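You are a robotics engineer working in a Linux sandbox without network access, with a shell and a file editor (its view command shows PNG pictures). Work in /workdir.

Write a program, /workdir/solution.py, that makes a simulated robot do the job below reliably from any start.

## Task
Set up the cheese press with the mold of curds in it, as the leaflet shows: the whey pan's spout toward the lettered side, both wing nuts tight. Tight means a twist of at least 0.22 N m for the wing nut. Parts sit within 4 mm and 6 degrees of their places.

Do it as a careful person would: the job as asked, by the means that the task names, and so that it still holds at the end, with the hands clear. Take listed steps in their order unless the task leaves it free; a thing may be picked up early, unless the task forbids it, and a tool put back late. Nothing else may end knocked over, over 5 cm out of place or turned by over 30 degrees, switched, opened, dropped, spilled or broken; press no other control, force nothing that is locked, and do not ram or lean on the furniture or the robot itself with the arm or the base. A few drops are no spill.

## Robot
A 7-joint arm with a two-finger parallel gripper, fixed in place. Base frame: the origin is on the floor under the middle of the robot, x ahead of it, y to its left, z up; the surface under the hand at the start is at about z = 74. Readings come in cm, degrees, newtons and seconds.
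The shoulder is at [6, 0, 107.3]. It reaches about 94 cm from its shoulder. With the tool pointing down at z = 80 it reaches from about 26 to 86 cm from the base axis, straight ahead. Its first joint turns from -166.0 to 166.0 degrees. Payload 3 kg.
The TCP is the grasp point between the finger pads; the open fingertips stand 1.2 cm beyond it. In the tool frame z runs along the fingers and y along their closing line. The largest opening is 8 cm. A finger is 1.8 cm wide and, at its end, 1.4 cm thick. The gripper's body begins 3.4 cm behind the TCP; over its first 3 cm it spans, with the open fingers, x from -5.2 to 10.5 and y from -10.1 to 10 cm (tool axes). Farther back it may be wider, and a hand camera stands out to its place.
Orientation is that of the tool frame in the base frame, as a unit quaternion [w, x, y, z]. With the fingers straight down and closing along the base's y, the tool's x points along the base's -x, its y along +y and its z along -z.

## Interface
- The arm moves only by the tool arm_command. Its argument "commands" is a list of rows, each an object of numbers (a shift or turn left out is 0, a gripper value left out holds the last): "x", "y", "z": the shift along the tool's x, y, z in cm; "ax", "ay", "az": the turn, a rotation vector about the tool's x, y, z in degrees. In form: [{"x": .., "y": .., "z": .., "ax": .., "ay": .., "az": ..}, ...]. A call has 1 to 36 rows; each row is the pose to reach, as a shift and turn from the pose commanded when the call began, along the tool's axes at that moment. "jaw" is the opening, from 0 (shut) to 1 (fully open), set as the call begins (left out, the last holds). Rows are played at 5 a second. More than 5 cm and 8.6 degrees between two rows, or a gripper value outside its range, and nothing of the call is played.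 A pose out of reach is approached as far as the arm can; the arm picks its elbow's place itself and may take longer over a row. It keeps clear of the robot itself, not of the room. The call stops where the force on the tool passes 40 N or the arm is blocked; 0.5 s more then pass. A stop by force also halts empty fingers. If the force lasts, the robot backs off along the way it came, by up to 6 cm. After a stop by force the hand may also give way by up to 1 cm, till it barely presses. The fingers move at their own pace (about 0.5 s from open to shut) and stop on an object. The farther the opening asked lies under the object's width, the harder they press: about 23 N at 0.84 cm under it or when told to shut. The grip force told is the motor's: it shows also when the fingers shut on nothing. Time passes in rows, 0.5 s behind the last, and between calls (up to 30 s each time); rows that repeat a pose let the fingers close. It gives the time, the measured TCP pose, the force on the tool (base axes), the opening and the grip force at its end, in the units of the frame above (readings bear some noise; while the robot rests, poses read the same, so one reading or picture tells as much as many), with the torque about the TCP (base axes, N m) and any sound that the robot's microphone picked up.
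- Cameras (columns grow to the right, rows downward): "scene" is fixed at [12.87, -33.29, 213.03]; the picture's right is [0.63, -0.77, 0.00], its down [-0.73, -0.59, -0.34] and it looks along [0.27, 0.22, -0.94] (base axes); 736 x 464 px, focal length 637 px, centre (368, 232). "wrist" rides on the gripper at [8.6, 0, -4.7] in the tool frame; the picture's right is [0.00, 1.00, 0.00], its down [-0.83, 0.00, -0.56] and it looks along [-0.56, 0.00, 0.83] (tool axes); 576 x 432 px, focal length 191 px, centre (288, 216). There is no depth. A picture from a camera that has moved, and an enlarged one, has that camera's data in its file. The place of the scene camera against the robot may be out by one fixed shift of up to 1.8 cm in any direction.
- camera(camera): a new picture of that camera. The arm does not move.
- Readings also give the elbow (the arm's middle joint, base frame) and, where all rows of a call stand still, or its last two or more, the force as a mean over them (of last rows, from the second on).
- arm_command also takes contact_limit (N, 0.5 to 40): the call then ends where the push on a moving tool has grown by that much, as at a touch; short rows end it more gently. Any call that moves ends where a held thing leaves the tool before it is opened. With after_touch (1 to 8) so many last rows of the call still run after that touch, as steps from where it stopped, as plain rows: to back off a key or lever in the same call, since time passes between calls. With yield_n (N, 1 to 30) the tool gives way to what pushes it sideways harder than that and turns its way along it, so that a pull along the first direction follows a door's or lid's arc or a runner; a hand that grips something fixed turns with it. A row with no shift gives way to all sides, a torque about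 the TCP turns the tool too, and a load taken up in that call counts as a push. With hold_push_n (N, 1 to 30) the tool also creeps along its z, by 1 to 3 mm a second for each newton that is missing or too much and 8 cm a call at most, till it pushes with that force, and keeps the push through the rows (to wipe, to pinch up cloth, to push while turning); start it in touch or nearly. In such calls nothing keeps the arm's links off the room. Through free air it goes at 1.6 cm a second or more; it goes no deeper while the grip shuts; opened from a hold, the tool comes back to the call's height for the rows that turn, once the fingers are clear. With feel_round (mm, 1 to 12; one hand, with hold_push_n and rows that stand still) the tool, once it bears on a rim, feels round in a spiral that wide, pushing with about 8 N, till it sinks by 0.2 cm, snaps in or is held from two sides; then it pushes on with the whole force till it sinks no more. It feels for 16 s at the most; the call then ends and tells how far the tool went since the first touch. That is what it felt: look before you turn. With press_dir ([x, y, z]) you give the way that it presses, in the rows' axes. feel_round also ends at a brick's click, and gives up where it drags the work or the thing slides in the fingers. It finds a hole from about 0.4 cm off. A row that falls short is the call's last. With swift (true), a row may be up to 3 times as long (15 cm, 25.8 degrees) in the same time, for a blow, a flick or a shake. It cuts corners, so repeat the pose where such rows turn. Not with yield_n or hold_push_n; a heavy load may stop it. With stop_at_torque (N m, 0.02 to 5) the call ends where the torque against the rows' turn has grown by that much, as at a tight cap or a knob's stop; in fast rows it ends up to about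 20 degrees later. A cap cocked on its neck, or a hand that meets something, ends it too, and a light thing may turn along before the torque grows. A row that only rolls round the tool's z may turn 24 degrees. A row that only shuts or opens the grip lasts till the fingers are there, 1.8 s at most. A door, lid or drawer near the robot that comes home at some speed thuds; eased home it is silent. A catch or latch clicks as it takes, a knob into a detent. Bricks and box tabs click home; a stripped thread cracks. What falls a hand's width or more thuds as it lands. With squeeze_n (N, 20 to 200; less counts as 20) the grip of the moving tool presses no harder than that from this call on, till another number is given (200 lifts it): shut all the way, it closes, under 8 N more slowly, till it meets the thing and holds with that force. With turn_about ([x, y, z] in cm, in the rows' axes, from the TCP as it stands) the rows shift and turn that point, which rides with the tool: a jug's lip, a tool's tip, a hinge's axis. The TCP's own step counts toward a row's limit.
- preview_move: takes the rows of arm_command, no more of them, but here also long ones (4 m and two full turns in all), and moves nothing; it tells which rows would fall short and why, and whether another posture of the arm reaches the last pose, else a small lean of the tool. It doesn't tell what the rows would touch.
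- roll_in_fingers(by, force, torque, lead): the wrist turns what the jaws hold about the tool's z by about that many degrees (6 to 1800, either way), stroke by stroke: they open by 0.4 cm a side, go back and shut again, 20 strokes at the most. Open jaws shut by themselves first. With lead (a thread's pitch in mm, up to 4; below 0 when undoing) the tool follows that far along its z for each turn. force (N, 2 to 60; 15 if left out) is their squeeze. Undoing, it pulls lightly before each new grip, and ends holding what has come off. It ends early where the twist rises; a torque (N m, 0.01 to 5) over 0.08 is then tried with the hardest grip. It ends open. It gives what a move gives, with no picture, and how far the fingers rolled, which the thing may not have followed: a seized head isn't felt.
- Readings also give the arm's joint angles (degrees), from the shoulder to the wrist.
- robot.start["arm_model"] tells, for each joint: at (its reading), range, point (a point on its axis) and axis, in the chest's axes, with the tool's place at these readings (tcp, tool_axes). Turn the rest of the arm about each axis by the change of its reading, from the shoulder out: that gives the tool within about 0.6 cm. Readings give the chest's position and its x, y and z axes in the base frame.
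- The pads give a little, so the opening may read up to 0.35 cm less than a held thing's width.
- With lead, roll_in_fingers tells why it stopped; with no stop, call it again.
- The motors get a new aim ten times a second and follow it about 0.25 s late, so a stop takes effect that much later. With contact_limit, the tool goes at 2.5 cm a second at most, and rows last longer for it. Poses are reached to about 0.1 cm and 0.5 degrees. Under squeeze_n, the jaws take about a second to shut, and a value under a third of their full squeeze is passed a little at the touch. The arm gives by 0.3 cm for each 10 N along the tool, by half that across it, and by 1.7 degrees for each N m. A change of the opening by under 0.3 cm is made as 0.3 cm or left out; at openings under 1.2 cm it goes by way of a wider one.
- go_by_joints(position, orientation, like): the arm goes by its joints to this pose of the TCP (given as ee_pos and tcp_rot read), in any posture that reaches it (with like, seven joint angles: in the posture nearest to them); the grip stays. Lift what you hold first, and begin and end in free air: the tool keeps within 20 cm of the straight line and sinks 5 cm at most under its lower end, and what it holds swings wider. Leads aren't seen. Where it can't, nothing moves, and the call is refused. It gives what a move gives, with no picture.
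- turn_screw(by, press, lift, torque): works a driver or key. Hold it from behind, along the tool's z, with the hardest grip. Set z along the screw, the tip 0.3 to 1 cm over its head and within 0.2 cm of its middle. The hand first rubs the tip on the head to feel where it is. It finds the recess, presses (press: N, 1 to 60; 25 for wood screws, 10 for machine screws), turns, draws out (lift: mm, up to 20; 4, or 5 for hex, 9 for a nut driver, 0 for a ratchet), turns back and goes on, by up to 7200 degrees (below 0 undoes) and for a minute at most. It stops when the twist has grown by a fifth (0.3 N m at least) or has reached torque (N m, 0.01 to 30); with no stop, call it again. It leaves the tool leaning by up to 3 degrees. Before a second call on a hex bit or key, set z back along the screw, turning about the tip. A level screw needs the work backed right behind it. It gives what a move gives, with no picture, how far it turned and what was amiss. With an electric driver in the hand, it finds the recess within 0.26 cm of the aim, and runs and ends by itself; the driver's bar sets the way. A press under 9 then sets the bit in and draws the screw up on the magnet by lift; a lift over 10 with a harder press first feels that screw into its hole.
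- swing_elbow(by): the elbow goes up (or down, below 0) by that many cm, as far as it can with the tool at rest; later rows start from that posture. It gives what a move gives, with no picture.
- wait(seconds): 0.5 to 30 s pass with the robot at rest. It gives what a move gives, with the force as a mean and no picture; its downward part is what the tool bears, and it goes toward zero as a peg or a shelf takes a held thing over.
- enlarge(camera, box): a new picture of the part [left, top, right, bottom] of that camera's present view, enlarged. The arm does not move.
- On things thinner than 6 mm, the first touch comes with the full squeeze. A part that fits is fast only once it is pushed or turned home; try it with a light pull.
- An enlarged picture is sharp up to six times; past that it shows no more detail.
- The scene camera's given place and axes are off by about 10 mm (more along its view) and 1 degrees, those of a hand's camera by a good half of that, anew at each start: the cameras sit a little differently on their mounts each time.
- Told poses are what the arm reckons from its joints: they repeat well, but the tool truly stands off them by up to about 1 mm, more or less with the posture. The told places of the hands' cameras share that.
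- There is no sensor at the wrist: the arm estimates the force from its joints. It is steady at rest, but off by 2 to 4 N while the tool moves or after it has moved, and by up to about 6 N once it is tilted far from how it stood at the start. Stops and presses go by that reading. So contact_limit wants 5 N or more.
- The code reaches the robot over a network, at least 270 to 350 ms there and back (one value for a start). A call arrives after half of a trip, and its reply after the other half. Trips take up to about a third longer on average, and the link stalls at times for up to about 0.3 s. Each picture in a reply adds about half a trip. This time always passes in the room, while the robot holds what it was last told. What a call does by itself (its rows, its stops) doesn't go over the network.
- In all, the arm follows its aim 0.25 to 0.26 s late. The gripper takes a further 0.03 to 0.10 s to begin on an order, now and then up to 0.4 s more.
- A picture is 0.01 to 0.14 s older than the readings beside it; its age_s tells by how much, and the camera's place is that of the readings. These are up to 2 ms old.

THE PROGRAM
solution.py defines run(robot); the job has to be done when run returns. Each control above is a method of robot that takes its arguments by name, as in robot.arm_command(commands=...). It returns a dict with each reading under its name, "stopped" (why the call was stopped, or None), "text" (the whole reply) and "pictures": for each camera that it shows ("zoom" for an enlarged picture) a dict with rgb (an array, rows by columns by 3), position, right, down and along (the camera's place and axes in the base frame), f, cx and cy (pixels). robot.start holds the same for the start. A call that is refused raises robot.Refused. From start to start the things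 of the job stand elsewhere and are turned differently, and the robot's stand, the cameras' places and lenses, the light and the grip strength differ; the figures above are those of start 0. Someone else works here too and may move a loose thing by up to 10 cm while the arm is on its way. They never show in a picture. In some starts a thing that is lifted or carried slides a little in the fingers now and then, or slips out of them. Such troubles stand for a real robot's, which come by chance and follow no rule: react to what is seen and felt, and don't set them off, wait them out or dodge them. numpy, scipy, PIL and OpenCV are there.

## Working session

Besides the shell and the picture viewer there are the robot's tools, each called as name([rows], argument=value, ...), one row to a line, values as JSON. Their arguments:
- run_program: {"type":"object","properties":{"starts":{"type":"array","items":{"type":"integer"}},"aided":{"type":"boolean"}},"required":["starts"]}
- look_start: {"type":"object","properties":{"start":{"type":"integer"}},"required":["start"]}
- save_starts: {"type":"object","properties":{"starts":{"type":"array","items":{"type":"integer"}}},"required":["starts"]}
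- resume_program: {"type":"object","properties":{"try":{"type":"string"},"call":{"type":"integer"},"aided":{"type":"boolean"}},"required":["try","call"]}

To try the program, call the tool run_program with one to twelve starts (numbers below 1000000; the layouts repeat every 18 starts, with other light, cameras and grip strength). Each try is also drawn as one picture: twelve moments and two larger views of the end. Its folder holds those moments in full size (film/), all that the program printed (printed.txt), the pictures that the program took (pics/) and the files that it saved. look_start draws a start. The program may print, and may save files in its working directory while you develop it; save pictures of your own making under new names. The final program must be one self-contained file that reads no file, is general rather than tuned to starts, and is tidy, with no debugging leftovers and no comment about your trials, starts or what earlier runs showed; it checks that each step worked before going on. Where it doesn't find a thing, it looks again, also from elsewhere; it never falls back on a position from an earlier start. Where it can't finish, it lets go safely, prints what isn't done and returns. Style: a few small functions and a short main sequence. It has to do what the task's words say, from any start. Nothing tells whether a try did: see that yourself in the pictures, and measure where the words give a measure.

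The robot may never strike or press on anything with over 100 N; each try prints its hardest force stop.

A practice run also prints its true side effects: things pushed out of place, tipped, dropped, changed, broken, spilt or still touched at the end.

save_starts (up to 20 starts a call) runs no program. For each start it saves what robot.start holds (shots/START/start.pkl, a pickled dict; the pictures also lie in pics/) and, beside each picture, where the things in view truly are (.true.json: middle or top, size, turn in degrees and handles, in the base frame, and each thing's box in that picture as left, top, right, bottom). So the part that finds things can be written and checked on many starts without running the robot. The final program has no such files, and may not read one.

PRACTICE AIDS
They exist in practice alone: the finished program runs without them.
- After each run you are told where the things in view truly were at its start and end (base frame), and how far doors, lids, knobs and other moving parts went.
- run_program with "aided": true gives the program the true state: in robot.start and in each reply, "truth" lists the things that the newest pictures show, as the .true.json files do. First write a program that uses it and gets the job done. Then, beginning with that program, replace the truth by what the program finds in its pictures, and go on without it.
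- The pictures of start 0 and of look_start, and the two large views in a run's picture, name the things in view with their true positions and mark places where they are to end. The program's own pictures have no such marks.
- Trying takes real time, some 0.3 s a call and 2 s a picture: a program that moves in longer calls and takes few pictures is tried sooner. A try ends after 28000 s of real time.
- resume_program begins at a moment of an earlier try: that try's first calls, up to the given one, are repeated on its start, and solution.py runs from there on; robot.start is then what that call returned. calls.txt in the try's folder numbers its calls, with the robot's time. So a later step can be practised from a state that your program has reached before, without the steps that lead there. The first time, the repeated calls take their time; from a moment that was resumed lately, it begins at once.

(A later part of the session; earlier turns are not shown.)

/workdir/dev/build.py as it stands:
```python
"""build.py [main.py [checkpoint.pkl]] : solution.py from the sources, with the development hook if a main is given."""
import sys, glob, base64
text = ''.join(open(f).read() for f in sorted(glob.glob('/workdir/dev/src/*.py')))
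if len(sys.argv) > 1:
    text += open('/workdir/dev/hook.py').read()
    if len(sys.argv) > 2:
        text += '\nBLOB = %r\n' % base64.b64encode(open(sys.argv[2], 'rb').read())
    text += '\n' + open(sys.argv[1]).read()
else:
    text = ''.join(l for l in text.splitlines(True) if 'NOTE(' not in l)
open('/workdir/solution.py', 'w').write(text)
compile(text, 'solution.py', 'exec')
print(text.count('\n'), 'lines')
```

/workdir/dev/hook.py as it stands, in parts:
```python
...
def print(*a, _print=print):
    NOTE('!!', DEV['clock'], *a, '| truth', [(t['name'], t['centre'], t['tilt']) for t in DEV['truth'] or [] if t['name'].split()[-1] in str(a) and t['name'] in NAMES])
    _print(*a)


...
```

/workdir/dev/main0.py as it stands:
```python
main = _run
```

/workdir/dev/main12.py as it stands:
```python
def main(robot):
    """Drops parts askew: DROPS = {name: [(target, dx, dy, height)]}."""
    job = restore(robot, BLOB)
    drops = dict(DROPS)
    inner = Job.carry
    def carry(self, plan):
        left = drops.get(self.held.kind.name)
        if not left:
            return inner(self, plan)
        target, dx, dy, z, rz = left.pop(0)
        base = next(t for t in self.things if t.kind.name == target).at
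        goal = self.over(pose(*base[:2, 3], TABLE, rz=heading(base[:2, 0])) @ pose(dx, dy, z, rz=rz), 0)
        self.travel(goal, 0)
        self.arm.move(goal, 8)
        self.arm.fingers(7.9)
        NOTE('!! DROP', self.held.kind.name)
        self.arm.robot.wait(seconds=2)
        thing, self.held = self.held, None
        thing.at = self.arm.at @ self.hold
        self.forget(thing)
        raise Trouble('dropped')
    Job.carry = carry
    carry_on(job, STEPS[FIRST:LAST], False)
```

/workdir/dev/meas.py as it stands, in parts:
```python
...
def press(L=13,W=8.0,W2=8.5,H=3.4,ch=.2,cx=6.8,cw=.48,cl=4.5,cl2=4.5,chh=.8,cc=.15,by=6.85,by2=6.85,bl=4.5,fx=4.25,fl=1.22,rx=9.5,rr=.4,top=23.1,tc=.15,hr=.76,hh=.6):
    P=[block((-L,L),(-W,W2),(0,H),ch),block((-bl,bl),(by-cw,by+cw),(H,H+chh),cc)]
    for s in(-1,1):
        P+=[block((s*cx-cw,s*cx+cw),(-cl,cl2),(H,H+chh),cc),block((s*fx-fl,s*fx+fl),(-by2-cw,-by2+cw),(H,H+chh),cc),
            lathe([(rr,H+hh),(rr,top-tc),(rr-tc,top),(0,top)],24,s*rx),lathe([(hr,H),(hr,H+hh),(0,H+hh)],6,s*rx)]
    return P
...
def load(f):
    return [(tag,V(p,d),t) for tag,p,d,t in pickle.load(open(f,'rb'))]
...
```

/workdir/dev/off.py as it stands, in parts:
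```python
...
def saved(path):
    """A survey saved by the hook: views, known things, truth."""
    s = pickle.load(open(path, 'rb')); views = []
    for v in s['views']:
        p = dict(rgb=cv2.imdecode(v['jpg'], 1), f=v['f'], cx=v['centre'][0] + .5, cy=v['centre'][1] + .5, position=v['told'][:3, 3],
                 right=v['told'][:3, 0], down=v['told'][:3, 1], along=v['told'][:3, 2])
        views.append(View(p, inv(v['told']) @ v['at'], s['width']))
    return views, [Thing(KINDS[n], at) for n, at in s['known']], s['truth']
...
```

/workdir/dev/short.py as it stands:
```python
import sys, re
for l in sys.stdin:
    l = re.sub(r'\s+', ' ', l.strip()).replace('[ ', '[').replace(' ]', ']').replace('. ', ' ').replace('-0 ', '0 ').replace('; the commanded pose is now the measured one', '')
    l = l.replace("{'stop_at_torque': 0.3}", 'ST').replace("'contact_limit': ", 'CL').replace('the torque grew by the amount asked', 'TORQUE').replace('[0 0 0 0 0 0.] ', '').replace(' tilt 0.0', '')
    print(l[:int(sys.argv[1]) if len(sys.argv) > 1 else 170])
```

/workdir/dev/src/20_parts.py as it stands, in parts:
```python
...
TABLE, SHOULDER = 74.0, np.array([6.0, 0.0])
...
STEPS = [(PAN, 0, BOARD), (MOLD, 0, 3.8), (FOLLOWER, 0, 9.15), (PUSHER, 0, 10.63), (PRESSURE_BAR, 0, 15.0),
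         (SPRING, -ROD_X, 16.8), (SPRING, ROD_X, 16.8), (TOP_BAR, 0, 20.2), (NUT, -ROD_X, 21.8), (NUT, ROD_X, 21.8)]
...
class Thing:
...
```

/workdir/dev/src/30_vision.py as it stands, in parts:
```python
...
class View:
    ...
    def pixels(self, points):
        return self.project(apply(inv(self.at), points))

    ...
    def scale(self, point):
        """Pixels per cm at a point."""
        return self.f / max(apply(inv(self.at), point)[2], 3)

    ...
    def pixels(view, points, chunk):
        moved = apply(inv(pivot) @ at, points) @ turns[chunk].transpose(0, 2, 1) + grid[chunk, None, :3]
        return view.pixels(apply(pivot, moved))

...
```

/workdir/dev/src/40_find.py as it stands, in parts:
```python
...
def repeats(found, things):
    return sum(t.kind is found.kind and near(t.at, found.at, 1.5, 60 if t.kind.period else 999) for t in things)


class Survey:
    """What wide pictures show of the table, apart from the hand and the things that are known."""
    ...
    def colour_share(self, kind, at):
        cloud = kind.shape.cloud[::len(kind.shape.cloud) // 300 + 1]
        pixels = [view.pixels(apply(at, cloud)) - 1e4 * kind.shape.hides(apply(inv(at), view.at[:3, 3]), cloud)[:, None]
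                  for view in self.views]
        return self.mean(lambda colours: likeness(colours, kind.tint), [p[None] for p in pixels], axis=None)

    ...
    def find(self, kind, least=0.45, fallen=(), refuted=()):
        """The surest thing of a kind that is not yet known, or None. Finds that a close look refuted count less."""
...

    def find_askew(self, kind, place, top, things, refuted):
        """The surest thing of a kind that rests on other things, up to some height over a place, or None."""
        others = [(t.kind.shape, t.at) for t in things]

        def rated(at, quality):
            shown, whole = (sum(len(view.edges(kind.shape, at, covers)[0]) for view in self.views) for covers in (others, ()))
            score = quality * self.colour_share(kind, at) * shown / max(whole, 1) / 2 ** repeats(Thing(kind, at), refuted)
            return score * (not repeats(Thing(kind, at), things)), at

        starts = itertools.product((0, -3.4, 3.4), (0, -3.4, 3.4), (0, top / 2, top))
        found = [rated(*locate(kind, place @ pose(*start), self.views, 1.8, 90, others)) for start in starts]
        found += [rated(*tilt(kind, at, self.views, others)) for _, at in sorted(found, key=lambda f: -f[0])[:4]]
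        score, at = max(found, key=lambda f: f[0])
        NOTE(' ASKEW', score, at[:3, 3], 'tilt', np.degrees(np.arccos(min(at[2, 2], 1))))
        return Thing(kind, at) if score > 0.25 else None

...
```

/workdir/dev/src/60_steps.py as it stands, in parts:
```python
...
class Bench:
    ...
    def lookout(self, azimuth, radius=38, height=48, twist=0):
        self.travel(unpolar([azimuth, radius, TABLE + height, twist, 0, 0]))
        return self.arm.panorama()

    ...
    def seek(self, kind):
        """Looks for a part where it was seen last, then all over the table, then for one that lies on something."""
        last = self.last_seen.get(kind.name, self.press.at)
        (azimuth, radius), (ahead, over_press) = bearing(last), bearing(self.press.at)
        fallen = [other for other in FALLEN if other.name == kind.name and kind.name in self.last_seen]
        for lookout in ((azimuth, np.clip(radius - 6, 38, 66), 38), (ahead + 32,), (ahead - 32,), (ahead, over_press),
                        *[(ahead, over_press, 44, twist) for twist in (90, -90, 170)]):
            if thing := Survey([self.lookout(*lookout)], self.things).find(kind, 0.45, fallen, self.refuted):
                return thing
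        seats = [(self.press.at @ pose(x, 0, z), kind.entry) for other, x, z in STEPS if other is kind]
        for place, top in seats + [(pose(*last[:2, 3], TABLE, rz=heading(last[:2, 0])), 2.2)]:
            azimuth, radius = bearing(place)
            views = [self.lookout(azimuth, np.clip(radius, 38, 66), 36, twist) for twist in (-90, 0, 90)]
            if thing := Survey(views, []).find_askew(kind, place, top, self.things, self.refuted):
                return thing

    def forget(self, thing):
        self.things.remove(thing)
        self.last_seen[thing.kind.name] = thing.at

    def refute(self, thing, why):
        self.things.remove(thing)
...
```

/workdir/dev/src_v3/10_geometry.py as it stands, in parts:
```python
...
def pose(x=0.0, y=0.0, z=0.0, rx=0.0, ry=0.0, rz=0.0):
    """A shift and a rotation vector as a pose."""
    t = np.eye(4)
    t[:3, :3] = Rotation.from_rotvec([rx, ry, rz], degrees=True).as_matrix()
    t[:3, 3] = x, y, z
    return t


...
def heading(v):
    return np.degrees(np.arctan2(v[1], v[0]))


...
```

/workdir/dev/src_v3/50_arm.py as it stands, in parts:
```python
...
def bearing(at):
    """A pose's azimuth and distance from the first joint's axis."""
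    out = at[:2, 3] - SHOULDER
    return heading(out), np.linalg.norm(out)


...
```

resume_program(try="033_start65", call=133, aided=true)

```text
start 65: the program ran to its end; ended at 1004 s after 423 calls; force stops 0; side effects: none; picture: runs/037_start65/film.png
truly, at the start (base frame, cm): cheese press middle [45.1, 50.7, 85.5], turned -144.0 degrees; whey pan middle [18.3, 58.5, 75.0], turned -101.0 degrees; cheese mold middle [52.6, 31.4, 78.1], turned -147.0 degrees; follower disc middle [60.8, 9.2, 75.6], turned -36.0 degrees; pusher block middle [8.9, 71.7, 76.2], turned 66.0 degrees; pressure bar middle [21.3, 78.8, 74.9], turned -48.0 degrees; press spring middle [66.6, 23.9, 75.7], turned 178.0 degrees; press spring middle [63.1, 42.4, 75.7], turned 119.0 degrees; top bar middle [34.5, 75.4, 74.8], turned -49.0 degrees; wing nut middle [33.5, 64.7, 75.2], turned 8.0 degrees; wing nut middle [68.4, 46.5, 75.2], turned 140.0 degrees
truly, at the end (base frame, cm): cheese press middle [45.1, 50.7, 85.5], turned -144.0 degrees; whey pan middle [44.1, 52.3, 78.4], turned -144.0 degrees; cheese mold middle [45.0, 50.9, 81.9], turned -171.0 degrees; follower disc middle [45.1, 50.9, 84.8], turned 8.0 degrees; pusher block middle [45.1, 51.0, 86.8], turned 64.0 degrees; pressure bar middle [32.9, 66.6, 76.0], turned 29.0 degrees; press spring middle [66.6, 23.9, 75.7], turned 178.0 degrees; press spring middle [63.1, 42.4, 75.7], turned 119.0 degrees; top bar middle [34.5, 75.4, 74.8], turned -49.0 degrees; wing nut middle [34.1, 63.9, 75.2], turned 15.0 degrees; wing nut middle [68.4, 46.5, 75.2], turned 140.0 degrees
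Again: dropped.
Again: dropped.
Again: dropped.
Again: dropped.
Again: the pressure bar is not where it was.
Again: the pressure bar is not where it was.
Again: the pressure bar is not where it was.
Again: the pressure bar is not where it was.
Again: the pressure bar is not between the fingers.
Not done: the pressure bar is not in its place.
```

```bash
cd /workdir; grep -E "^!!|ASKEW|FIND|^seat|^spout|^> (reach|park)" runs/037_start65/log.txt | grep -v "NONE" | python3 dev/short.py 150 | head -45
```

```text
> reach follower disc g0 seat cost 0.0 sw 0
!! DROP follower disc
!! 291.5 Again: dropped | truth []
FIND follower disc [56.03 42.12] 0 err 0.14 TRUE [([56.1, 42.0, 75.6], 0)] 0
> reach follower disc g0 seat cost 0.4 sw 25
!! DROP follower disc
!! 339.6 Again: dropped | truth []
ASKEW 0.01 [44.64 48.91 85.95]
ASKEW 0.83 [49.39 39.67 75.76] tilt 23.83
> reach follower disc g0 seat cost 0.1 sw 0
seat follower disc -0.0
> reach pusher block g0 seat cost 0.0 sw 0
!! DROP pusher block
!! 620.9 Again: dropped | truth []
ASKEW 0.37 [45.04 50.86 84.59] tilt 0.25
> reach pusher block g0 seat cost 0.0 sw 0
seat pusher block 0.01
> reach pressure bar g1 seat cost 1.1 sw -25
!! DROP pressure bar
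!! 836.3 Again: dropped | truth []
FIND pressure bar [32.31 67.94] 20 err 0.66 TRUE [([32.7, 67.4, 76.0], 5)] 0
> reach pressure bar g5 seat cost 4.1 sw 0
!! 868.7 Again: the pressure bar is not where it was | truth [('cheese press', [45.1, 50.7, 85.5], 0), ('pressure bar', [32.8, 67.3, 76.0], 5), ('top 
FIND pressure bar [32.69 67.61] 24 err 0.33 TRUE [([32.8, 67.3, 76.0], 5)] 0
> reach pressure bar g4 seat cost 1.2 sw 0
!! 897.1 Again: the pressure bar is not where it was | truth [('cheese press', [45.1, 50.7, 85.5], 0), ('pressure bar', [32.8, 67.3, 76.0], 5), ('top 
FIND pressure bar [32.71 67.5] 23 err 0.22 TRUE [([32.8, 67.3, 76.0], 5)] 0
> reach pressure bar g5 seat cost 1.6 sw 0
!! 925.9 Again: the pressure bar is not where it was | truth [('cheese press', [45.1, 50.7, 85.5], 0), ('pressure bar', [32.8, 67.3, 76.0], 5), ('top 
FIND pressure bar [32.65 67.61] 24 err 0.34 TRUE [([32.8, 67.3, 76.0], 5)] 0
> reach pressure bar g4 seat cost 2.2 sw 0
!! 955.2 Again: the pressure bar is not where it was | truth [('cheese press', [45.1, 50.7, 85.5], 0), ('pressure bar', [32.8, 67.3, 76.0], 5), ('top 
FIND pressure bar [32.67 67.6] 24 err 0.32 TRUE [([32.8, 67.3, 76.0], 5)] 0
> reach pressure bar g5 seat cost 2.6 sw 0
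!! 995.4 Again: the pressure bar is not between the fingers | truth [('cheese press', [45.1, 50.7, 85.5], 0), ('pressure bar', [32.6, 67.8, 76.0], 5),
!! 995.4 Not done: the pressure bar is not in its place | truth [('cheese press', [45.1, 50.7, 85.5], 0), ('pressure bar', [32.6, 67.8, 76.0], 5), ('t
```

```bash
cd /workdir; python3 - <<'E'
def sub(f, a, b):
    p='dev/src/'+f; s=open(p).read(); assert s.count(a)==1,(f,a,s.count(a)); open(p,'w').write(s.replace(a,b))
sub('40_find.py',"def find_askew(self, kind, place, top, things, refuted):","def find_askew(self, kind, place, top, things):")
sub('40_find.py','''            score = quality * self.colour_share(kind, at) * shown / max(whole, 1) / 2 ** repeats(Thing(kind, at), refuted)
            return score * (not repeats(Thing(kind, at), things)), at
''','''            return quality * self.colour_share(kind, at) * shown / max(whole, 1) * (not repeats(Thing(kind, at), things)), at
''')
s=open('dev/src/60_steps.py').read()
a,b=s.index("            if thing := Survey([self.lookout(*lookout)]"),s.index('    def forget')
s=s[:a]+'''            if thing := Survey([self.lookout(*lookout)], self.things).find(kind, 0.45, fallen, self.refuted):
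                askew = repeats(thing, self.refuted) and self.seek_askew(thing.kind, thing.at)
                return askew or thing
        seats = [(self.press.at @ pose(x, 0, z), kind.entry) for other, x, z in STEPS if other is kind]
        for place in seats + [(pose(*last[:2, 3], TABLE, rz=heading(last[:2, 0])),)]:
            if thing := self.seek_askew(kind, *place):
                return thing

    def seek_askew(self, kind, place, top=2.2):
        azimuth, radius = bearing(place)
        views = [self.lookout(azimuth, np.clip(radius, 38, 66), 36, twist) for twist in (-90, 0, 90)]
        return Survey(views, []).find_askew(kind, place, top, self.things)

'''+s[b:]
open('dev/src/60_steps.py','w').write(s)
E
cat > dev/main13.py <<'E'
DROPS = {'pressure bar': [('top bar', 3, 0, 8, 25)], 'top bar': [('press', 1, 1.5, 27, 10)]}
FIRST, LAST = 4, 8
ATTEMPTS = 6
E
cat dev/main12.py >> dev/main13.py; python3 dev/build.py dev/main13.py runs/033_start65/cp_put4.pkl
```

```text
1666 lines
```

resume_program(try="033_start65", call=184, aided=true)

```text
start 65: the program ran to its end; ended at 690 s after 157 calls; force stops 0; side effects: none; picture: runs/038_start65/film.png
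truly, at the start (base frame, cm): cheese press middle [45.1, 50.7, 85.5], turned -144.0 degrees; whey pan middle [18.3, 58.5, 75.0], turned -101.0 degrees; cheese mold middle [52.6, 31.4, 78.1], turned -147.0 degrees; follower disc middle [60.8, 9.2, 75.6], turned -36.0 degrees; pusher block middle [8.9, 71.7, 76.2], turned 66.0 degrees; pressure bar middle [21.3, 78.8, 74.9], turned -48.0 degrees; press spring middle [66.6, 23.9, 75.7], turned 178.0 degrees; press spring middle [63.1, 42.4, 75.7], turned 119.0 degrees; top bar middle [34.5, 75.4, 74.8], turned -49.0 degrees; wing nut middle [33.5, 64.7, 75.2], turned 8.0 degrees; wing nut middle [68.4, 46.5, 75.2], turned 140.0 degrees
truly, at the end (base frame, cm): cheese press middle [45.1, 50.7, 85.5], turned -144.0 degrees; whey pan middle [44.1, 52.3, 78.4], turned -144.0 degrees; cheese mold middle [45.0, 50.9, 81.9], turned -171.0 degrees; follower disc middle [45.1, 50.9, 84.8], turned 0.0 degrees; pusher block middle [45.1, 50.9, 86.8], turned 27.0 degrees; pressure bar middle [32.2, 76.9, 76.5], turned -8.0 degrees; press spring middle [66.6, 23.9, 75.7], turned 178.0 degrees; press spring middle [63.1, 42.4, 75.7], turned 119.0 degrees; top bar middle [34.5, 75.4, 74.8], turned -49.0 degrees; wing nut middle [11.6, 57.5, 75.2], turned 0.0 degrees; wing nut middle [68.4, 46.5, 75.2], turned 140.0 degrees
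Again: dropped.
Again: the pressure bar cannot be reached.
Again: the pressure bar cannot be reached.
Again: the pressure bar cannot be reached.
Again: the pressure bar cannot be reached.
Not done: the pressure bar is not in its place.
```

```bash
cd /workdir; grep -E "^!!|ASKEW|FIND|^seat|^spout|^> (reach|park)" runs/038_start65/log.txt | grep -v "NONE" | python3 dev/short.py 150 | head -45
```

```text
> reach pressure bar g1 seat cost 1.1 sw -25
!! DROP pressure bar
!! 402.9 Again: dropped | truth []
FIND pressure bar [32.93 77.77] 172 err 1.13 TRUE [([32.2, 76.9, 76.5], 0)] 0
> reach wing nut g0 seat cost 6.0 sw 0
> park
!! 468.9 Again: the pressure bar cannot be reached | truth [('cheese press', [45.1, 50.7, 85.5], 0), ('pressure bar', [32.2, 76.9, 76.5], 0), ('top ba
FIND pressure bar [31.97 77.93] 172 err 1.06 TRUE [([32.2, 76.9, 76.5], 0)] 0
ASKEW 0.76 [32.16 77.07 75.59] tilt 0.26
!! 506.3 Again: the pressure bar cannot be reached | truth [('cheese press', [45.1, 50.7, 85.5], 0), ('pressure bar', [32.2, 76.9, 76.5], 0), ('top ba
FIND pressure bar [32.91 77.78] 172 err 1.13 TRUE [([32.2, 76.9, 76.5], 0)] 0
ASKEW 0.76 [32.16 77.08 75.6] tilt 0.27
!! 577.8 Again: the pressure bar cannot be reached | truth [('cheese press', [45.1, 50.7, 85.5], 0), ('pressure bar', [32.2, 76.9, 76.5], 0), ('top ba
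FIND pressure bar [32.93 77.78] 172 err 1.14 TRUE [([32.2, 76.9, 76.5], 0)] 0
ASKEW 0.76 [32.16 77.08 75.59] tilt 0.32
!! 649.6 Again: the pressure bar cannot be reached | truth [('cheese press', [45.1, 50.7, 85.5], 0), ('pressure bar', [32.2, 76.9, 76.5], 0), ('top ba
!! 649.6 Not done: the pressure bar is not in its place | truth [('cheese press', [45.1, 50.7, 85.5], 0), ('pressure bar', [32.2, 76.9, 76.5], 0), ('t
```

```bash
cd /workdir; cp -r dev/src dev/src_v4; python3 dev/build.py dev/main0.py
```

```text
1639 lines
```

run_program(starts=[74,76,78,79,80,84,86,87,88,89], aided=true)

```text
start 74: the program ran to its end; ended at 1254 s after 573 calls; force stops 0; side effects: none; picture: runs/039_start74/film.png
truly, at the start (base frame, cm): cheese press middle [50.6, 43.0, 85.5], turned 131.0 degrees; whey pan middle [24.5, 51.9, 75.0], turned 72.0 degrees; cheese mold middle [53.6, 15.0, 78.1], turned -151.0 degrees; follower disc middle [70.9, 10.3, 75.6], turned 74.0 degrees; pusher block middle [13.2, 71.6, 76.2], turned -20.0 degrees; pressure bar middle [29.3, 68.9, 74.9], turned -44.0 degrees; press spring middle [59.2, 55.3, 75.7], turned 62.0 degrees; press spring middle [48.0, 27.4, 75.7], turned -171.0 degrees; top bar middle [36.9, 78.1, 74.8], turned 138.0 degrees; wing nut middle [78.6, 27.8, 75.2], turned -71.0 degrees; wing nut middle [69.3, 33.0, 75.2], turned -81.0 degrees
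truly, at the end (base frame, cm): cheese press middle [50.6, 43.0, 85.5], turned 131.0 degrees; whey pan middle [52.2, 44.4, 78.4], turned 131.0 degrees; cheese mold middle [50.8, 43.3, 81.8], turned -93.0 degrees; follower disc middle [50.9, 43.3, 84.8], turned 130.0 degrees; pusher block middle [50.9, 43.4, 86.7], turned -53.0 degrees; pressure bar middle [50.8, 43.3, 89.8], turned -49.0 degrees; press spring middle [44.6, 50.4, 92.4], turned 43.0 degrees; press spring middle [57.0, 36.3, 92.4], turned -174.0 degrees; top bar middle [50.8, 43.4, 94.9], turned -49.0 degrees; wing nut middle [57.1, 36.1, 96.9], turned -62.0 degrees; wing nut middle [44.6, 50.4, 96.9], turned -129.0 degrees
The press is set up and both wing nuts are tight.

start 76: the program ran to its end; ended at 1260 s after 559 calls; force stops 0; side effects: none; picture: runs/039_start76/film.png
truly, at the start (base frame, cm): cheese press middle [36.8, 33.0, 85.5], turned -44.0 degrees; whey pan middle [18.7, 47.8, 75.0], turned -31.0 degrees; cheese mold middle [57.5, 22.0, 78.1], turned -26.0 degrees; follower disc middle [56.8, 3.0, 75.6], turned -53.0 degrees; pusher block middle [5.2, 57.0, 76.2], turned -135.0 degrees; pressure bar middle [29.2, 63.1, 74.9], turned -72.0 degrees; press spring middle [33.3, 20.2, 75.7], turned 168.0 degrees; press spring middle [76.0, 2.1, 75.7], turned -33.0 degrees; top bar middle [50.2, 56.3, 74.8], turned -155.0 degrees; wing nut middle [54.0, 36.9, 75.2], turned -154.0 degrees; wing nut middle [69.2, 17.6, 75.2], turned -162.0 degrees
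truly, at the end (base frame, cm): cheese press middle [36.8, 33.0, 85.5], turned -44.0 degrees; whey pan middle [35.6, 31.7, 78.4], turned -44.0 degrees; cheese mold middle [36.6, 32.9, 81.8], turned 63.0 degrees; follower disc middle [36.6, 32.9, 84.8], turned 8.0 degrees; pusher block middle [36.6, 32.9, 86.7], turned -164.0 degrees; pressure bar middle [36.6, 32.9, 89.8], turned -44.0 degrees; press spring middle [43.2, 26.2, 92.4], turned 169.0 degrees; press spring middle [29.8, 39.4, 92.4], turned 29.0 degrees; top bar middle [36.5, 32.8, 94.9], turned -44.0 degrees; wing nut middle [43.5, 26.2, 96.9], turned 32.0 degrees; wing nut middle [29.9, 39.5, 96.9], turned 148.0 degrees
The press is set up and both wing nuts are tight.

start 78: the program ran to its end; ended at 1151 s after 548 calls; force stops 0; side effects: none; picture: runs/039_start78/film.png
truly, at the start (base frame, cm): cheese press middle [50.2, -6.4, 85.5], turned -17.0 degrees; whey pan middle [38.5, 24.6, 75.0], turned -83.0 degrees; cheese mold middle [37.1, -45.4, 78.1], turned -97.0 degrees; follower disc middle [54.2, -36.6, 75.6], turned 52.0 degrees; pusher block middle [45.7, 43.2, 76.2], turned 133.0 degrees; pressure bar middle [53.4, 25.2, 74.9], turned -77.0 degrees; press spring middle [32.5, -20.9, 75.7], turned 66.0 degrees; press spring middle [65.6, -33.6, 75.7], turned 168.0 degrees; top bar middle [64.0, 25.9, 74.8], turned 81.0 degrees; wing nut middle [38.7, -23.6, 75.2], turned 65.0 degrees; wing nut middle [52.4, -23.1, 75.2], turned -160.0 degrees
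truly, at the end (base frame, cm): cheese press middle [50.2, -6.4, 85.5], turned -17.0 degrees; whey pan middle [49.7, -8.2, 78.4], turned -17.0 degrees; cheese mold middle [50.2, -6.6, 81.8], turned -55.0 degrees; follower disc middle [50.3, -6.5, 84.8], turned 80.0 degrees; pusher block middle [50.3, -6.4, 86.7], turned 71.0 degrees; pressure bar middle [50.2, -6.6, 89.8], turned 163.0 degrees; top bar middle [50.3, -6.6, 94.9], turned -17.0 degrees; wing nut middle [41.1, -3.9, 96.9], turned 170.0 degrees; wing nut middle [59.3, -9.4, 96.9], turned 78.0 degrees
The press is set up and both wing nuts are tight.

start 79: the program ran to its end; ended at 2793 s after 1812 calls; force stops 0; side effects: none; picture: runs/039_start79/film.png
truly, at the start (base frame, cm): cheese press middle [40.0, 41.8, 85.5], turned -50.0 degrees; whey pan middle [14.8, 55.0, 75.0], turned 60.0 degrees; cheese mold middle [60.5, 21.9, 78.1], turned -128.0 degrees; follower disc middle [65.6, 2.4, 75.6], turned -101.0 degrees; pusher block middle [43.5, 76.2, 76.2], turned 148.0 degrees; pressure bar middle [15.7, 74.1, 74.9], turned -52.0 degrees; press spring middle [57.9, 42.9, 75.7], turned -58.0 degrees; press spring middle [71.1, 12.2, 75.7], turned 57.0 degrees; top bar middle [30.7, 70.5, 74.8], turned -48.0 degrees; wing nut middle [59.5, 51.2, 75.2], turned 35.0 degrees; wing nut middle [75.9, 15.5, 75.2], turned -170.0 degrees
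truly, at the end (base frame, cm): cheese press middle [40.0, 41.8, 85.5], turned -50.0 degrees; whey pan middle [38.6, 40.6, 78.4], turned -50.0 degrees; cheese mold middle [55.8, 20.2, 79.3], turned -72.0 degrees; follower disc middle [65.6, 2.4, 75.6], turned -101.0 degrees; pusher block middle [43.5, 76.2, 76.2], turned 148.0 degrees; pressure bar middle [15.7, 74.1, 74.9], turned -52.0 degrees; press spring middle [57.9, 42.9, 75.7], turned -58.0 degrees; press spring middle [71.1, 12.2, 75.7], turned 57.0 degrees; top bar middle [30.7, 70.5, 74.8], turned -48.0 degrees; wing nut middle [59.5, 51.2, 75.2], turned 35.0 degrees; wing nut middle [75.9, 15.5, 75.2], turned -170.0 degrees
Again: the arm did not arrive (stopped in row 10: the held thing left the tool; the commanded pose is now the measured one).
Again: the mold is not to be seen.
Again: the mold is not to be seen.
Again: the mold is not to be seen.
Again: the mold is not to be seen.
Again: the mold is not to be seen.
Again: the mold is not to be seen.
Again: the mold is not to be seen.
Again: the mold is not to be seen.
Again: the mold is not to be seen.
Again: the mold is not to be seen.
Again: the mold is not to be seen.
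Again: the mold is not to be seen.
Again: the mold is not to be seen.
Again: the mold is not to be seen.
Again: the mold is not to be seen.
Not done: the mold is not in its place.

start 80: the program ran to its end; ended at 1260 s after 606 calls; force stops 0; side effects: none; picture: runs/039_start80/film.png
truly, at the start (base frame, cm): cheese press middle [42.5, 28.3, 85.5], turned 138.0 degrees; whey pan middle [16.0, 43.9, 75.0], turned -85.0 degrees; cheese mold middle [63.0, 11.2, 78.1], turned 154.0 degrees; follower disc middle [71.0, -7.0, 75.6], turned -139.0 degrees; pusher block middle [51.9, 62.3, 76.2], turned 58.0 degrees; pressure bar middle [27.4, 55.7, 74.9], turned 137.0 degrees; press spring middle [76.2, 15.0, 75.7], turned 178.0 degrees; press spring middle [59.3, 31.1, 75.7], turned -139.0 degrees; top bar middle [39.6, 57.1, 74.8], turned -46.0 degrees; wing nut middle [59.2, 21.6, 75.2], turned -125.0 degrees; wing nut middle [55.4, -1.8, 75.2], turned -68.0 degrees
truly, at the end (base frame, cm): cheese press middle [42.5, 28.3, 85.5], turned 138.0 degrees; whey pan middle [43.8, 29.7, 78.4], turned 138.0 degrees; cheese mold middle [42.7, 28.5, 81.8], turned 112.0 degrees; follower disc middle [42.7, 28.5, 84.8], turned -60.0 degrees; pusher block middle [42.7, 28.6, 86.7], turned 61.0 degrees; pressure bar middle [42.7, 28.5, 89.8], turned 138.0 degrees; press spring middle [49.6, 22.1, 92.4], turned -165.0 degrees; press spring middle [35.8, 34.8, 92.4], turned -121.0 degrees; top bar middle [42.7, 28.6, 94.9], turned -42.0 degrees; wing nut middle [35.6, 34.8, 96.9], turned 69.0 degrees; wing nut middle [49.7, 22.1, 96.9], turned -159.0 degrees
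Again: the arm did not arrive (stopped in row 10: the held thing left the tool; the commanded pose is now the measured one).
Again: the arm did not arrive (stopped in row 3: the held thing left the tool; the commanded pose is now the measured one).
The press is set up and both wing nuts are tight.

start 84: the program ran to its end; ended at 1204 s after 538 calls; force stops 0; side effects: none; picture: runs/039_start84/film.png
truly, at the start (base frame, cm): cheese press middle [34.8, 45.7, 85.5], turned -133.0 degrees; whey pan middle [13.4, 57.4, 75.0], turned -167.0 degrees; cheese mold middle [47.5, 23.9, 78.1], turned -86.0 degrees; follower disc middle [57.8, 6.8, 75.6], turned -37.0 degrees; pusher block middle [2.3, 71.3, 76.2], turned 71.0 degrees; pressure bar middle [23.2, 72.9, 74.9], turned -46.0 degrees; press spring middle [55.1, 32.8, 75.7], turned 77.0 degrees; press spring middle [46.6, 41.0, 75.7], turned -156.0 degrees; top bar middle [48.0, 65.5, 74.8], turned 135.0 degrees; wing nut middle [36.6, 29.8, 75.2], turned -123.0 degrees; wing nut middle [53.3, 44.9, 75.2], turned 155.0 degrees
truly, at the end (base frame, cm): cheese press middle [34.8, 45.7, 85.5], turned -133.0 degrees; whey pan middle [33.5, 47.0, 78.4], turned -133.0 degrees; cheese mold middle [34.6, 45.9, 81.8], turned -54.0 degrees; follower disc middle [34.6, 46.0, 84.8], turned 11.0 degrees; pusher block middle [34.6, 45.9, 86.7], turned 28.0 degrees; pressure bar middle [34.6, 45.8, 89.8], turned -132.0 degrees; press spring middle [41.1, 52.8, 92.4], turned 92.0 degrees; press spring middle [28.3, 38.9, 92.4], turned 177.0 degrees; top bar middle [34.7, 45.8, 94.9], turned 47.0 degrees; wing nut middle [41.0, 52.8, 96.9], turned -126.0 degrees; wing nut middle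 [28.1, 38.9, 96.9], turned 141.0 degrees
The press is set up and both wing nuts are tight.

start 86: the program ran to its end; ended at 1161 s after 541 calls; force stops 0; side effects: none; picture: runs/039_start86/film.png
truly, at the start (base frame, cm): cheese press middle [45.9, 6.1, 85.5], turned 174.0 degrees; whey pan middle [39.4, 26.6, 75.0], turned -86.0 degrees; cheese mold middle [43.7, -20.5, 78.1], turned -5.0 degrees; follower disc middle [57.9, -40.8, 75.6], turned 117.0 degrees; pusher block middle [34.6, 45.5, 76.2], turned 157.0 degrees; pressure bar middle [53.1, 34.5, 74.9], turned -81.0 degrees; press spring middle [45.6, -32.6, 75.7], turned -111.0 degrees; press spring middle [40.9, -9.7, 75.7], turned 162.0 degrees; top bar middle [67.5, 36.3, 74.8], turned -116.0 degrees; wing nut middle [56.4, -8.0, 75.2], turned -143.0 degrees; wing nut middle [54.5, -15.2, 75.2], turned -23.0 degrees; leaflet middle [71.8, -9.9, 87.3], turned -92.0 degrees
truly, at the end (base frame, cm): cheese press middle [45.8, 6.1, 85.5], turned 174.0 degrees; whey pan middle [46.1, 8.0, 78.4], turned 174.0 degrees; cheese mold middle [45.9, 6.2, 81.8], turned 34.0 degrees; follower disc middle [45.9, 6.3, 84.8], turned 155.0 degrees; pusher block middle [46.0, 6.3, 86.7], turned 105.0 degrees; pressure bar middle [45.9, 6.2, 89.8], turned 174.0 degrees; press spring middle [36.6, 7.4, 92.4], turned 155.0 degrees; top bar middle [45.9, 6.2, 94.9], turned 174.0 degrees; wing nut middle [36.4, 7.3, 96.9], turned 99.0 degrees; wing nut middle [55.3, 5.3, 96.9], turned 1.0 degrees
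The press is set up and both wing nuts are tight.

start 87: the program ran to its end; ended at 1202 s after 563 calls; force stops 0; side effects: none; picture: runs/039_start87/film.png
truly, at the start (base frame, cm): cheese press middle [40.2, 34.8, 85.5], turned -47.0 degrees; whey pan middle [17.6, 48.9, 75.0], turned -119.0 degrees; cheese mold middle [51.2, 12.8, 78.1], turned 32.0 degrees; follower disc middle [77.9, 10.3, 75.6], turned -175.0 degrees; pusher block middle [28.6, 57.6, 76.2], turned -75.0 degrees; pressure bar middle [25.8, 76.1, 74.9], turned 52.0 degrees; press spring middle [57.0, 46.0, 75.7], turned -143.0 degrees; press spring middle [61.5, 20.2, 75.7], turned -64.0 degrees; top bar middle [44.6, 67.6, 74.8], turned 147.0 degrees; wing nut middle [63.3, 31.9, 75.2], turned -135.0 degrees; wing nut middle [70.0, 23.3, 75.2], turned 108.0 degrees
truly, at the end (base frame, cm): cheese press middle [40.2, 34.8, 85.5], turned -47.0 degrees; whey pan middle [38.8, 33.6, 78.4], turned -47.0 degrees; cheese mold middle [40.1, 34.7, 81.8], turned 91.0 degrees; follower disc middle [40.2, 34.7, 84.8], turned -112.0 degrees; pusher block middle [40.1, 34.7, 86.7], turned -93.0 degrees; pressure bar middle [40.1, 34.7, 89.8], turned -47.0 degrees; press spring middle [33.7, 41.5, 92.4], turned -130.0 degrees; press spring middle [46.4, 27.8, 92.4], turned -21.0 degrees; top bar middle [40.1, 34.8, 94.9], turned 133.0 degrees; wing nut middle [46.5, 27.7, 96.9], turned -60.0 degrees; wing nut middle [33.6, 41.6, 96.9], turned -127.0 degrees
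Again: the follower disc is not in the fingers as it was.
Again: the arm did not arrive (stopped in row 6: the held thing left the tool; the commanded pose is now the measured one).
The press is set up and both wing nuts are tight.

start 88: the program ran to its end; ended at 1294 s after 623 calls; force stops 0; side effects: none; picture: runs/039_start88/film.png
truly, at the start (base frame, cm): cheese press middle [41.7, 34.3, 85.5], turned 25.0 degrees; whey pan middle [23.9, 48.7, 75.0], turned -68.0 degrees; cheese mold middle [54.3, 15.4, 78.1], turned -35.0 degrees; follower disc middle [68.3, 0.4, 75.6], turned -163.0 degrees; pusher block middle [13.3, 63.3, 76.2], turned 134.0 degrees; pressure bar middle [43.9, 75.9, 74.9], turned 140.0 degrees; press spring middle [62.4, 8.2, 75.7], turned -42.0 degrees; press spring middle [54.2, 49.8, 75.7], turned 137.0 degrees; top bar middle [40.7, 65.0, 74.8], turned -48.0 degrees; wing nut middle [65.9, 24.7, 75.2], turned 107.0 degrees; wing nut middle [70.3, 14.9, 75.2], turned 56.0 degrees
truly, at the end (base frame, cm): cheese press middle [41.7, 34.3, 85.5], turned 25.0 degrees; whey pan middle [42.5, 32.6, 78.4], turned 25.0 degrees; cheese mold middle [41.9, 34.0, 81.8], turned -10.0 degrees; follower disc middle [41.9, 34.2, 84.8], turned -107.0 degrees; pusher block middle [41.8, 34.2, 86.7], turned 101.0 degrees; pressure bar middle [41.8, 34.1, 89.8], turned -155.0 degrees; top bar middle [41.9, 34.1, 94.9], turned -154.0 degrees; wing nut middle [33.2, 30.1, 96.9], turned 132.0 degrees; wing nut middle [50.4, 38.1, 96.9], turned -143.0 degrees
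Again: the arm did not arrive (stopped in row 4: the held thing left the tool; the commanded pose is now the measured one).
Again: the arm did not arrive (stopped in row 10: the held thing left the tool; the commanded pose is now the measured one).
The press is set up and both wing nuts are tight.

start 89: the program ran to its end; ended at 1344 s after 635 calls; force stops 0; side effects: none; picture: runs/039_start89/film.png
truly, at the start (base frame, cm): cheese press middle [44.8, 3.9, 85.5], turned 92.0 degrees; whey pan middle [36.9, 28.8, 75.0], turned 76.0 degrees; cheese mold middle [57.8, -23.1, 78.1], turned 90.0 degrees; follower disc middle [52.7, -44.7, 75.6], turned -94.0 degrees; pusher block middle [47.7, 41.8, 76.2], turned 112.0 degrees; pressure bar middle [71.6, 15.8, 74.9], turned 11.0 degrees; press spring middle [66.8, -15.8, 75.7], turned 80.0 degrees; press spring middle [67.0, -30.3, 75.7], turned 41.0 degrees; top bar middle [60.3, 31.1, 74.8], turned -13.0 degrees; wing nut middle [38.5, -25.8, 75.2], turned 85.0 degrees; wing nut middle [39.7, -44.8, 75.2], turned -167.0 degrees
truly, at the end (base frame, cm): cheese press middle [44.8, 3.9, 85.5], turned 92.0 degrees; whey pan middle [46.7, 3.9, 78.4], turned 91.0 degrees; cheese mold middle [45.1, 3.8, 81.8], turned -167.0 degrees; follower disc middle [45.1, 3.9, 84.8], turned -17.0 degrees; pusher block middle [45.1, 3.9, 86.7], turned 81.0 degrees; pressure bar middle [45.1, 3.9, 89.8], turned -88.0 degrees; press spring middle [45.4, -5.5, 92.4], turned 95.0 degrees; press spring middle [44.6, 13.3, 92.4], turned 72.0 degrees; top bar middle [45.2, 4.0, 94.9], turned 92.0 degrees; wing nut middle [45.3, -5.6, 96.9], turned 75.0 degrees; wing nut middle [44.8, 13.4,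 96.9], turned 16.0 degrees
Again: the mold is not where it was.
Again: the arm did not arrive (stopped in row 3: the held thing left the tool; the commanded pose is now the measured one).
Again: the arm did not arrive (stopped in row 11: the held thing left the tool; the commanded pose is now the measured one).
The press is set up and both wing nuts are tight.
```

```bash
cd /workdir; python3 dev/rep.py 039 | cut -c1-230 | awk '!s[$0]++' | head -80
```

```text
== 039_start74 layout 2 real ['846']
   seats 0.04 0.08 -0.04 0.0 0.04 -0.3 -0.3 -0.04 0.14 0.06 | twists 0.2@95.79 0.48@95.81 0.96@95.73 0.83@95.75 | strokes 26 | parks 1 rakes 1 | seeks []
== 039_start76 layout 4 real ['861']
   seats 0.04 0.11 0.03 0.06 0.02 0.18 -0.3 -0.04 -0.04 -0.06 | twists 0.98@95.8 0.96@95.77 0.89@95.76 | strokes 26 | parks 1 rakes 0 | seeks []
== 039_start78 layout 6 real ['777']
   seats 0.05 0.08 0.05 0.03 0.03 -0.3 -0.3 -0.3 -0.04 -0.06 | twists 0.79@95.83 0.81@95.77 0.62@95.77 | strokes 26 | parks 0 rakes 0 | seeks ['mold']
    FIND press  [51.19 -6.28] -17 err 1.12
== 039_start79 layout 7 real ['187']
   seats 0.06 | twists  | strokes 0 | parks 0 rakes 0 | seeks ['mold', 'mold', 'mold', 'mold', 'mold', 'mold', 'mold', 'mold', 'mold', 'mold', 'mold', 'mold', 'mold', 'mold', 'mold']
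   SOUND    #95 187s     0  67 -34] stopped in row 10: the held thing left the tool; the command ['heard: thud']
   !! 186.6 Again: the arm did not arrive (stopped in row 10: the held thing left the tool). 
   !! 338.5 Again: the mold is not to be seen. | truth [('cheese mold', [55.8, 20.2, 79.3], 90)]
   !! 509.5 Again: the mold is not to be seen. | truth [('cheese mold', [55.8, 20.2, 79.3], 90)]
   !! 687.8 Again: the mold is not to be seen. | truth [('cheese mold', [55.8, 20.2, 79.3], 90)]
   !! 862.1 Again: the mold is not to be seen. | truth [('cheese mold', [55.8, 20.2, 79.3], 90)]
   !! 1035.2 Again: the mold is not to be seen. | truth [('cheese mold', [55.8, 20.2, 79.3], 90)]
   !! 1210.6 Again: the mold is not to be seen. | truth [('cheese mold', [55.8, 20.2, 79.3], 90)]
   !! 1384.6 Again: the mold is not to be seen. | truth [('cheese mold', [55.8, 20.2, 79.3], 90)]
   !! 1561.2 Again: the mold is not to be seen. | truth [('cheese mold', [55.8, 20.2, 79.3], 90)]
   !! 1734.4 Again: the mold is not to be seen. | truth [('cheese mold', [55.8, 20.2, 79.3], 90)]
   !! 1907.3 Again: the mold is not to be seen. | truth [('cheese mold', [55.8, 20.2, 79.3], 90)]
   !! 2080.1 Again: the mold is not to be seen. | truth [('cheese mold', [55.8, 20.2, 79.3], 90)]
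   !! 2253.4 Again: the mold is not to be seen. | truth [('cheese mold', [55.8, 20.2, 79.3], 90)]
   !! 2423.8 Again: the mold is not to be seen. | truth [('cheese mold', [55.8, 20.2, 79.3], 90)]
   !! 2595.2 Again: the mold is not to be seen. | truth [('cheese mold', [55.8, 20.2, 79.3], 90)]
   !! 2767.8 Again: the mold is not to be seen. | truth [('cheese mold', [55.8, 20.2, 79.3], 90)]
   !! 2767.8 Not done: the mold is not in its place. | truth [('cheese mold', [55.8, 20.2, 79.3], 90)]
== 039_start80 layout 8 real ['883']
   seats -0.0 0.09 -0.02 0.04 0.06 -0.3 -0.3 -0.05 -0.0 0.03 | twists 0.29@95.79 0.98@95.86 0.74@95.73 0.56@95.81 | strokes 27 | parks 1 rakes 0 | seeks ['follower disc', 'follower disc']
   SOUND    #119 240s    0  66 -21] stopped in row 10: the held thing left the tool; the command ['heard: thud']
   !! 239.9 Again: the arm did not arrive (stopped in row 10: the held thing left the tool). 
   !! 269.4 Again: the arm did not arrive (stopped in row 3: the held thing left the tool). 
== 039_start84 layout 12 real ['802']
   seats 0.03 0.04 -0.3 0.0 0.04 -0.3 -0.3 -0.04 -0.0 -0.02 | twists 0.65@95.78 0.67@95.74 0.56@95.74 | strokes 26 | parks 0 rakes 0 | seeks []
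== 039_start86 layout 14 real ['791']
   seats -0.04 0.03 -0.03 -0.01 -0.02 -0.3 -0.3 -0.3 -0.05 -0.03 | twists 0.99@95.84 0.71@95.76 0.67@95.77 | strokes 26 | parks 0 rakes 0 | seeks []
== 039_start87 layout 15 real ['840']
   seats 0.04 0.09 0.06 0.04 0.05 -0.3 -0.3 -0.03 -0.01 -0.04 | twists 0.75@95.85 0.81@95.79 0.94@95.77 | strokes 26 | parks 0 rakes 0 | seeks ['follower disc', 'follower disc']
   !! 241.7 Again: the follower disc is not in the fingers as it was. | truth [('follower disc', [78.0, 10.1, 75.6], 0)]
   SOUND    #142 280s   -3  70 -25] stopped in row 6: the held thing left the tool; the commande ['heard: thud']
   !! 280.1 Again: the arm did not arrive (stopped in row 6: the held thing left the tool). 
== 039_start88 layout 16 real ['876']
   seats 0.1 0.05 0.02 0.03 0.05 -0.3 -0.3 -0.04 0.01 -0.01 | twists 0.58@95.83 0.67@95.75 0.65@95.78 | strokes 26 | parks 1 rakes 1 | seeks ['pusher block', 'top bar']
   !! 299.2 Again: the arm did not arrive (stopped in row 4: the held thing left the tool). 
   SOUND    #307 635s  86 -4 87 -9] stopped in row 10: the held thing left the tool; the command ['heard: thud']
   !! 634.7 Again: the arm did not arrive (stopped in row 10: the held thing left the tool). 
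== 039_start89 layout 17 real ['860']
   seats 0.03 0.11 -0.04 0.03 0.03 -0.3 -0.3 -0.05 -0.01 0.07 | twists 0.75@95.84 0.23@95.77 0.5@95.79 0.91@95.74 0.94@95.78 | strokes 28 | parks 0 rakes 0 | seeks ['mold', 'pressure bar', 'wing nut']
    FIND press  [46.06  4.29] 91 err 1.08
   !! 169.3 Again: the mold is not where it was. | truth [('cheese mold', [50.8, -28.9, 78.1], 0)]
   !! 369.8 Again: the arm did not arrive (stopped in row 3: the held thing left the tool). 
   SOUND    #391 805s    1  57  22] stopped in row 11: the held thing left the tool; the command ['heard: thud']
   !! 805.2 Again: the arm did not arrive (stopped in row 11: the held thing left the tool). 
```

```bash
cd /workdir; cat > dev/t21.py <<'E'
exec(open('/workdir/dev/off.py').read())
run=sys.argv[1]; p=np.array(eval(sys.argv[2])); ims=[]
for n in sys.argv[3:]:
    for v in saved(f'runs/{run}/sv{n}.pkl')[0]:
        c=v.pixels(p); s=int(v.scale(p)*22)
        ims.append(cv2.resize(cv2.getRectSubPix(np.ascontiguousarray(v.rgb[...,::-1]),(s,s),(float(c[0]),float(c[1]))),(380,380),interpolation=cv2.INTER_CUBIC))
while len(ims)%3: ims.append(0*ims[0])
cv2.imwrite('dev/a.png',np.vstack([np.hstack(ims[i:i+3]) for i in range(0,len(ims),3)]))
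E
python3 dev/t21.py 039_start79 "[55.8,20.2,79.3]" 3 4 7 11; grep -B8 -A4 "#95 " runs/039_start79/log.txt | python3 dev/short.py 170; python3 -c "
import pickle;print([t for t in pickle.load(open('runs/039_start79/truth_end.pkl','rb')) if 'mold' in t['name'] or 'curd' in t['name']])"
```

```text
#88 175s arm 33 [0.07 0.11 16.13 -0.07 0.26 0.15] {CL12} -> [56.11 24.39 87.59] F [-1.7 0.8 -0.1] M [-0.04 -0.04 0.02] w 2.57 0.0 [32 19 -6 126 4 36 -36]
fit p48 cheese mold q 0.62 at [60.71 21.83 74.] moved [0 -0.02 0 0 0 -0.] err [0.21 -0.07 0.] -0.0 true tilt 0
#90 178s arm 8 [-0.04 -0.1 3.54 0.29 -0.08 -0.36] {CL12} -> [56.12 24.39 84.01] F [-2.2 -0.2 2.5] M [0.08 -0.23 0.04] w 2.57 0.1 [32 23 -6 126 4 32 -37]
#91 180s arm 6 [0 0 2.5 0 0 -0.] {CL8} -> [56.19 24.37 81.55] F [-1.3 1.6 0.9] M [-0.12 -0.2 0.07] w 2.57 0.1 -37
#92 181s arm 2 {'jaw': 0.0, 'squeeze_n': 200} -> [56.15 24.37 81.55] F [-2.4 1.4 1.2] M [0.06 -0.21 0.07] w 0.31 20.4 -37
#93 183s arm 3 [0 0 -3 0 0 -0.] -> [56.18 24.39 84.52] F [-0.9 0 -4.4] M [0.06 0.05 0.05] w 0.31 20.0 -37
fit p49 cheese mold q 0.85 at [60.61 21.8 76.98] tilt 0.39 moved [0.03 0.02 -0.01 -0.39 0.03 0.48] err [0.11 0 0.08] -0.0 true tilt 0
fit p49 cheese mold q 0.85 at [60.61 21.8 76.98] tilt 0.39 moved [0.02 0.02 -0.01 -0.39 0.03 0.57] err [0.11 0 0.08] 0.0 true tilt 0
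#95 187s arm 10 [0.07 -0.02 -26.06 0 0 0.] -> [56.08 24.39 110.62] F [0.7 0.1 1.4] M [-0.07 0.14 -0.03] w 0.0 15.9 [31 0 -5 113 0 67 -34] stopped in row 10: the held thin
!! 186.6 Again: the arm did not arrive (stopped in row 10: the held thing left the tool) | truth []
> recover
#96 188s arm 2 {'jaw': 0.0} -> [56.08 24.39 110.61] F [0.7 0.1 1.4] M [-0.08 0.15 -0.01] w 0.0 15.6 -34
#97 189s arm 2 {'jaw': 0.33} -> [56.08 24.39 110.61] F [0.7 0.2 1.3] M [-0.08 0.15 -0.05] w 2.59 0.1 -34
[{'name': 'cheese mold', 'centre': [55.8, 20.2, 79.3], 'size': [10.5, 10.5, 8.2], 'yaw': -72.0, 'tilt': 90, 'foot_top_z': [72.0, 86.6]}]
```

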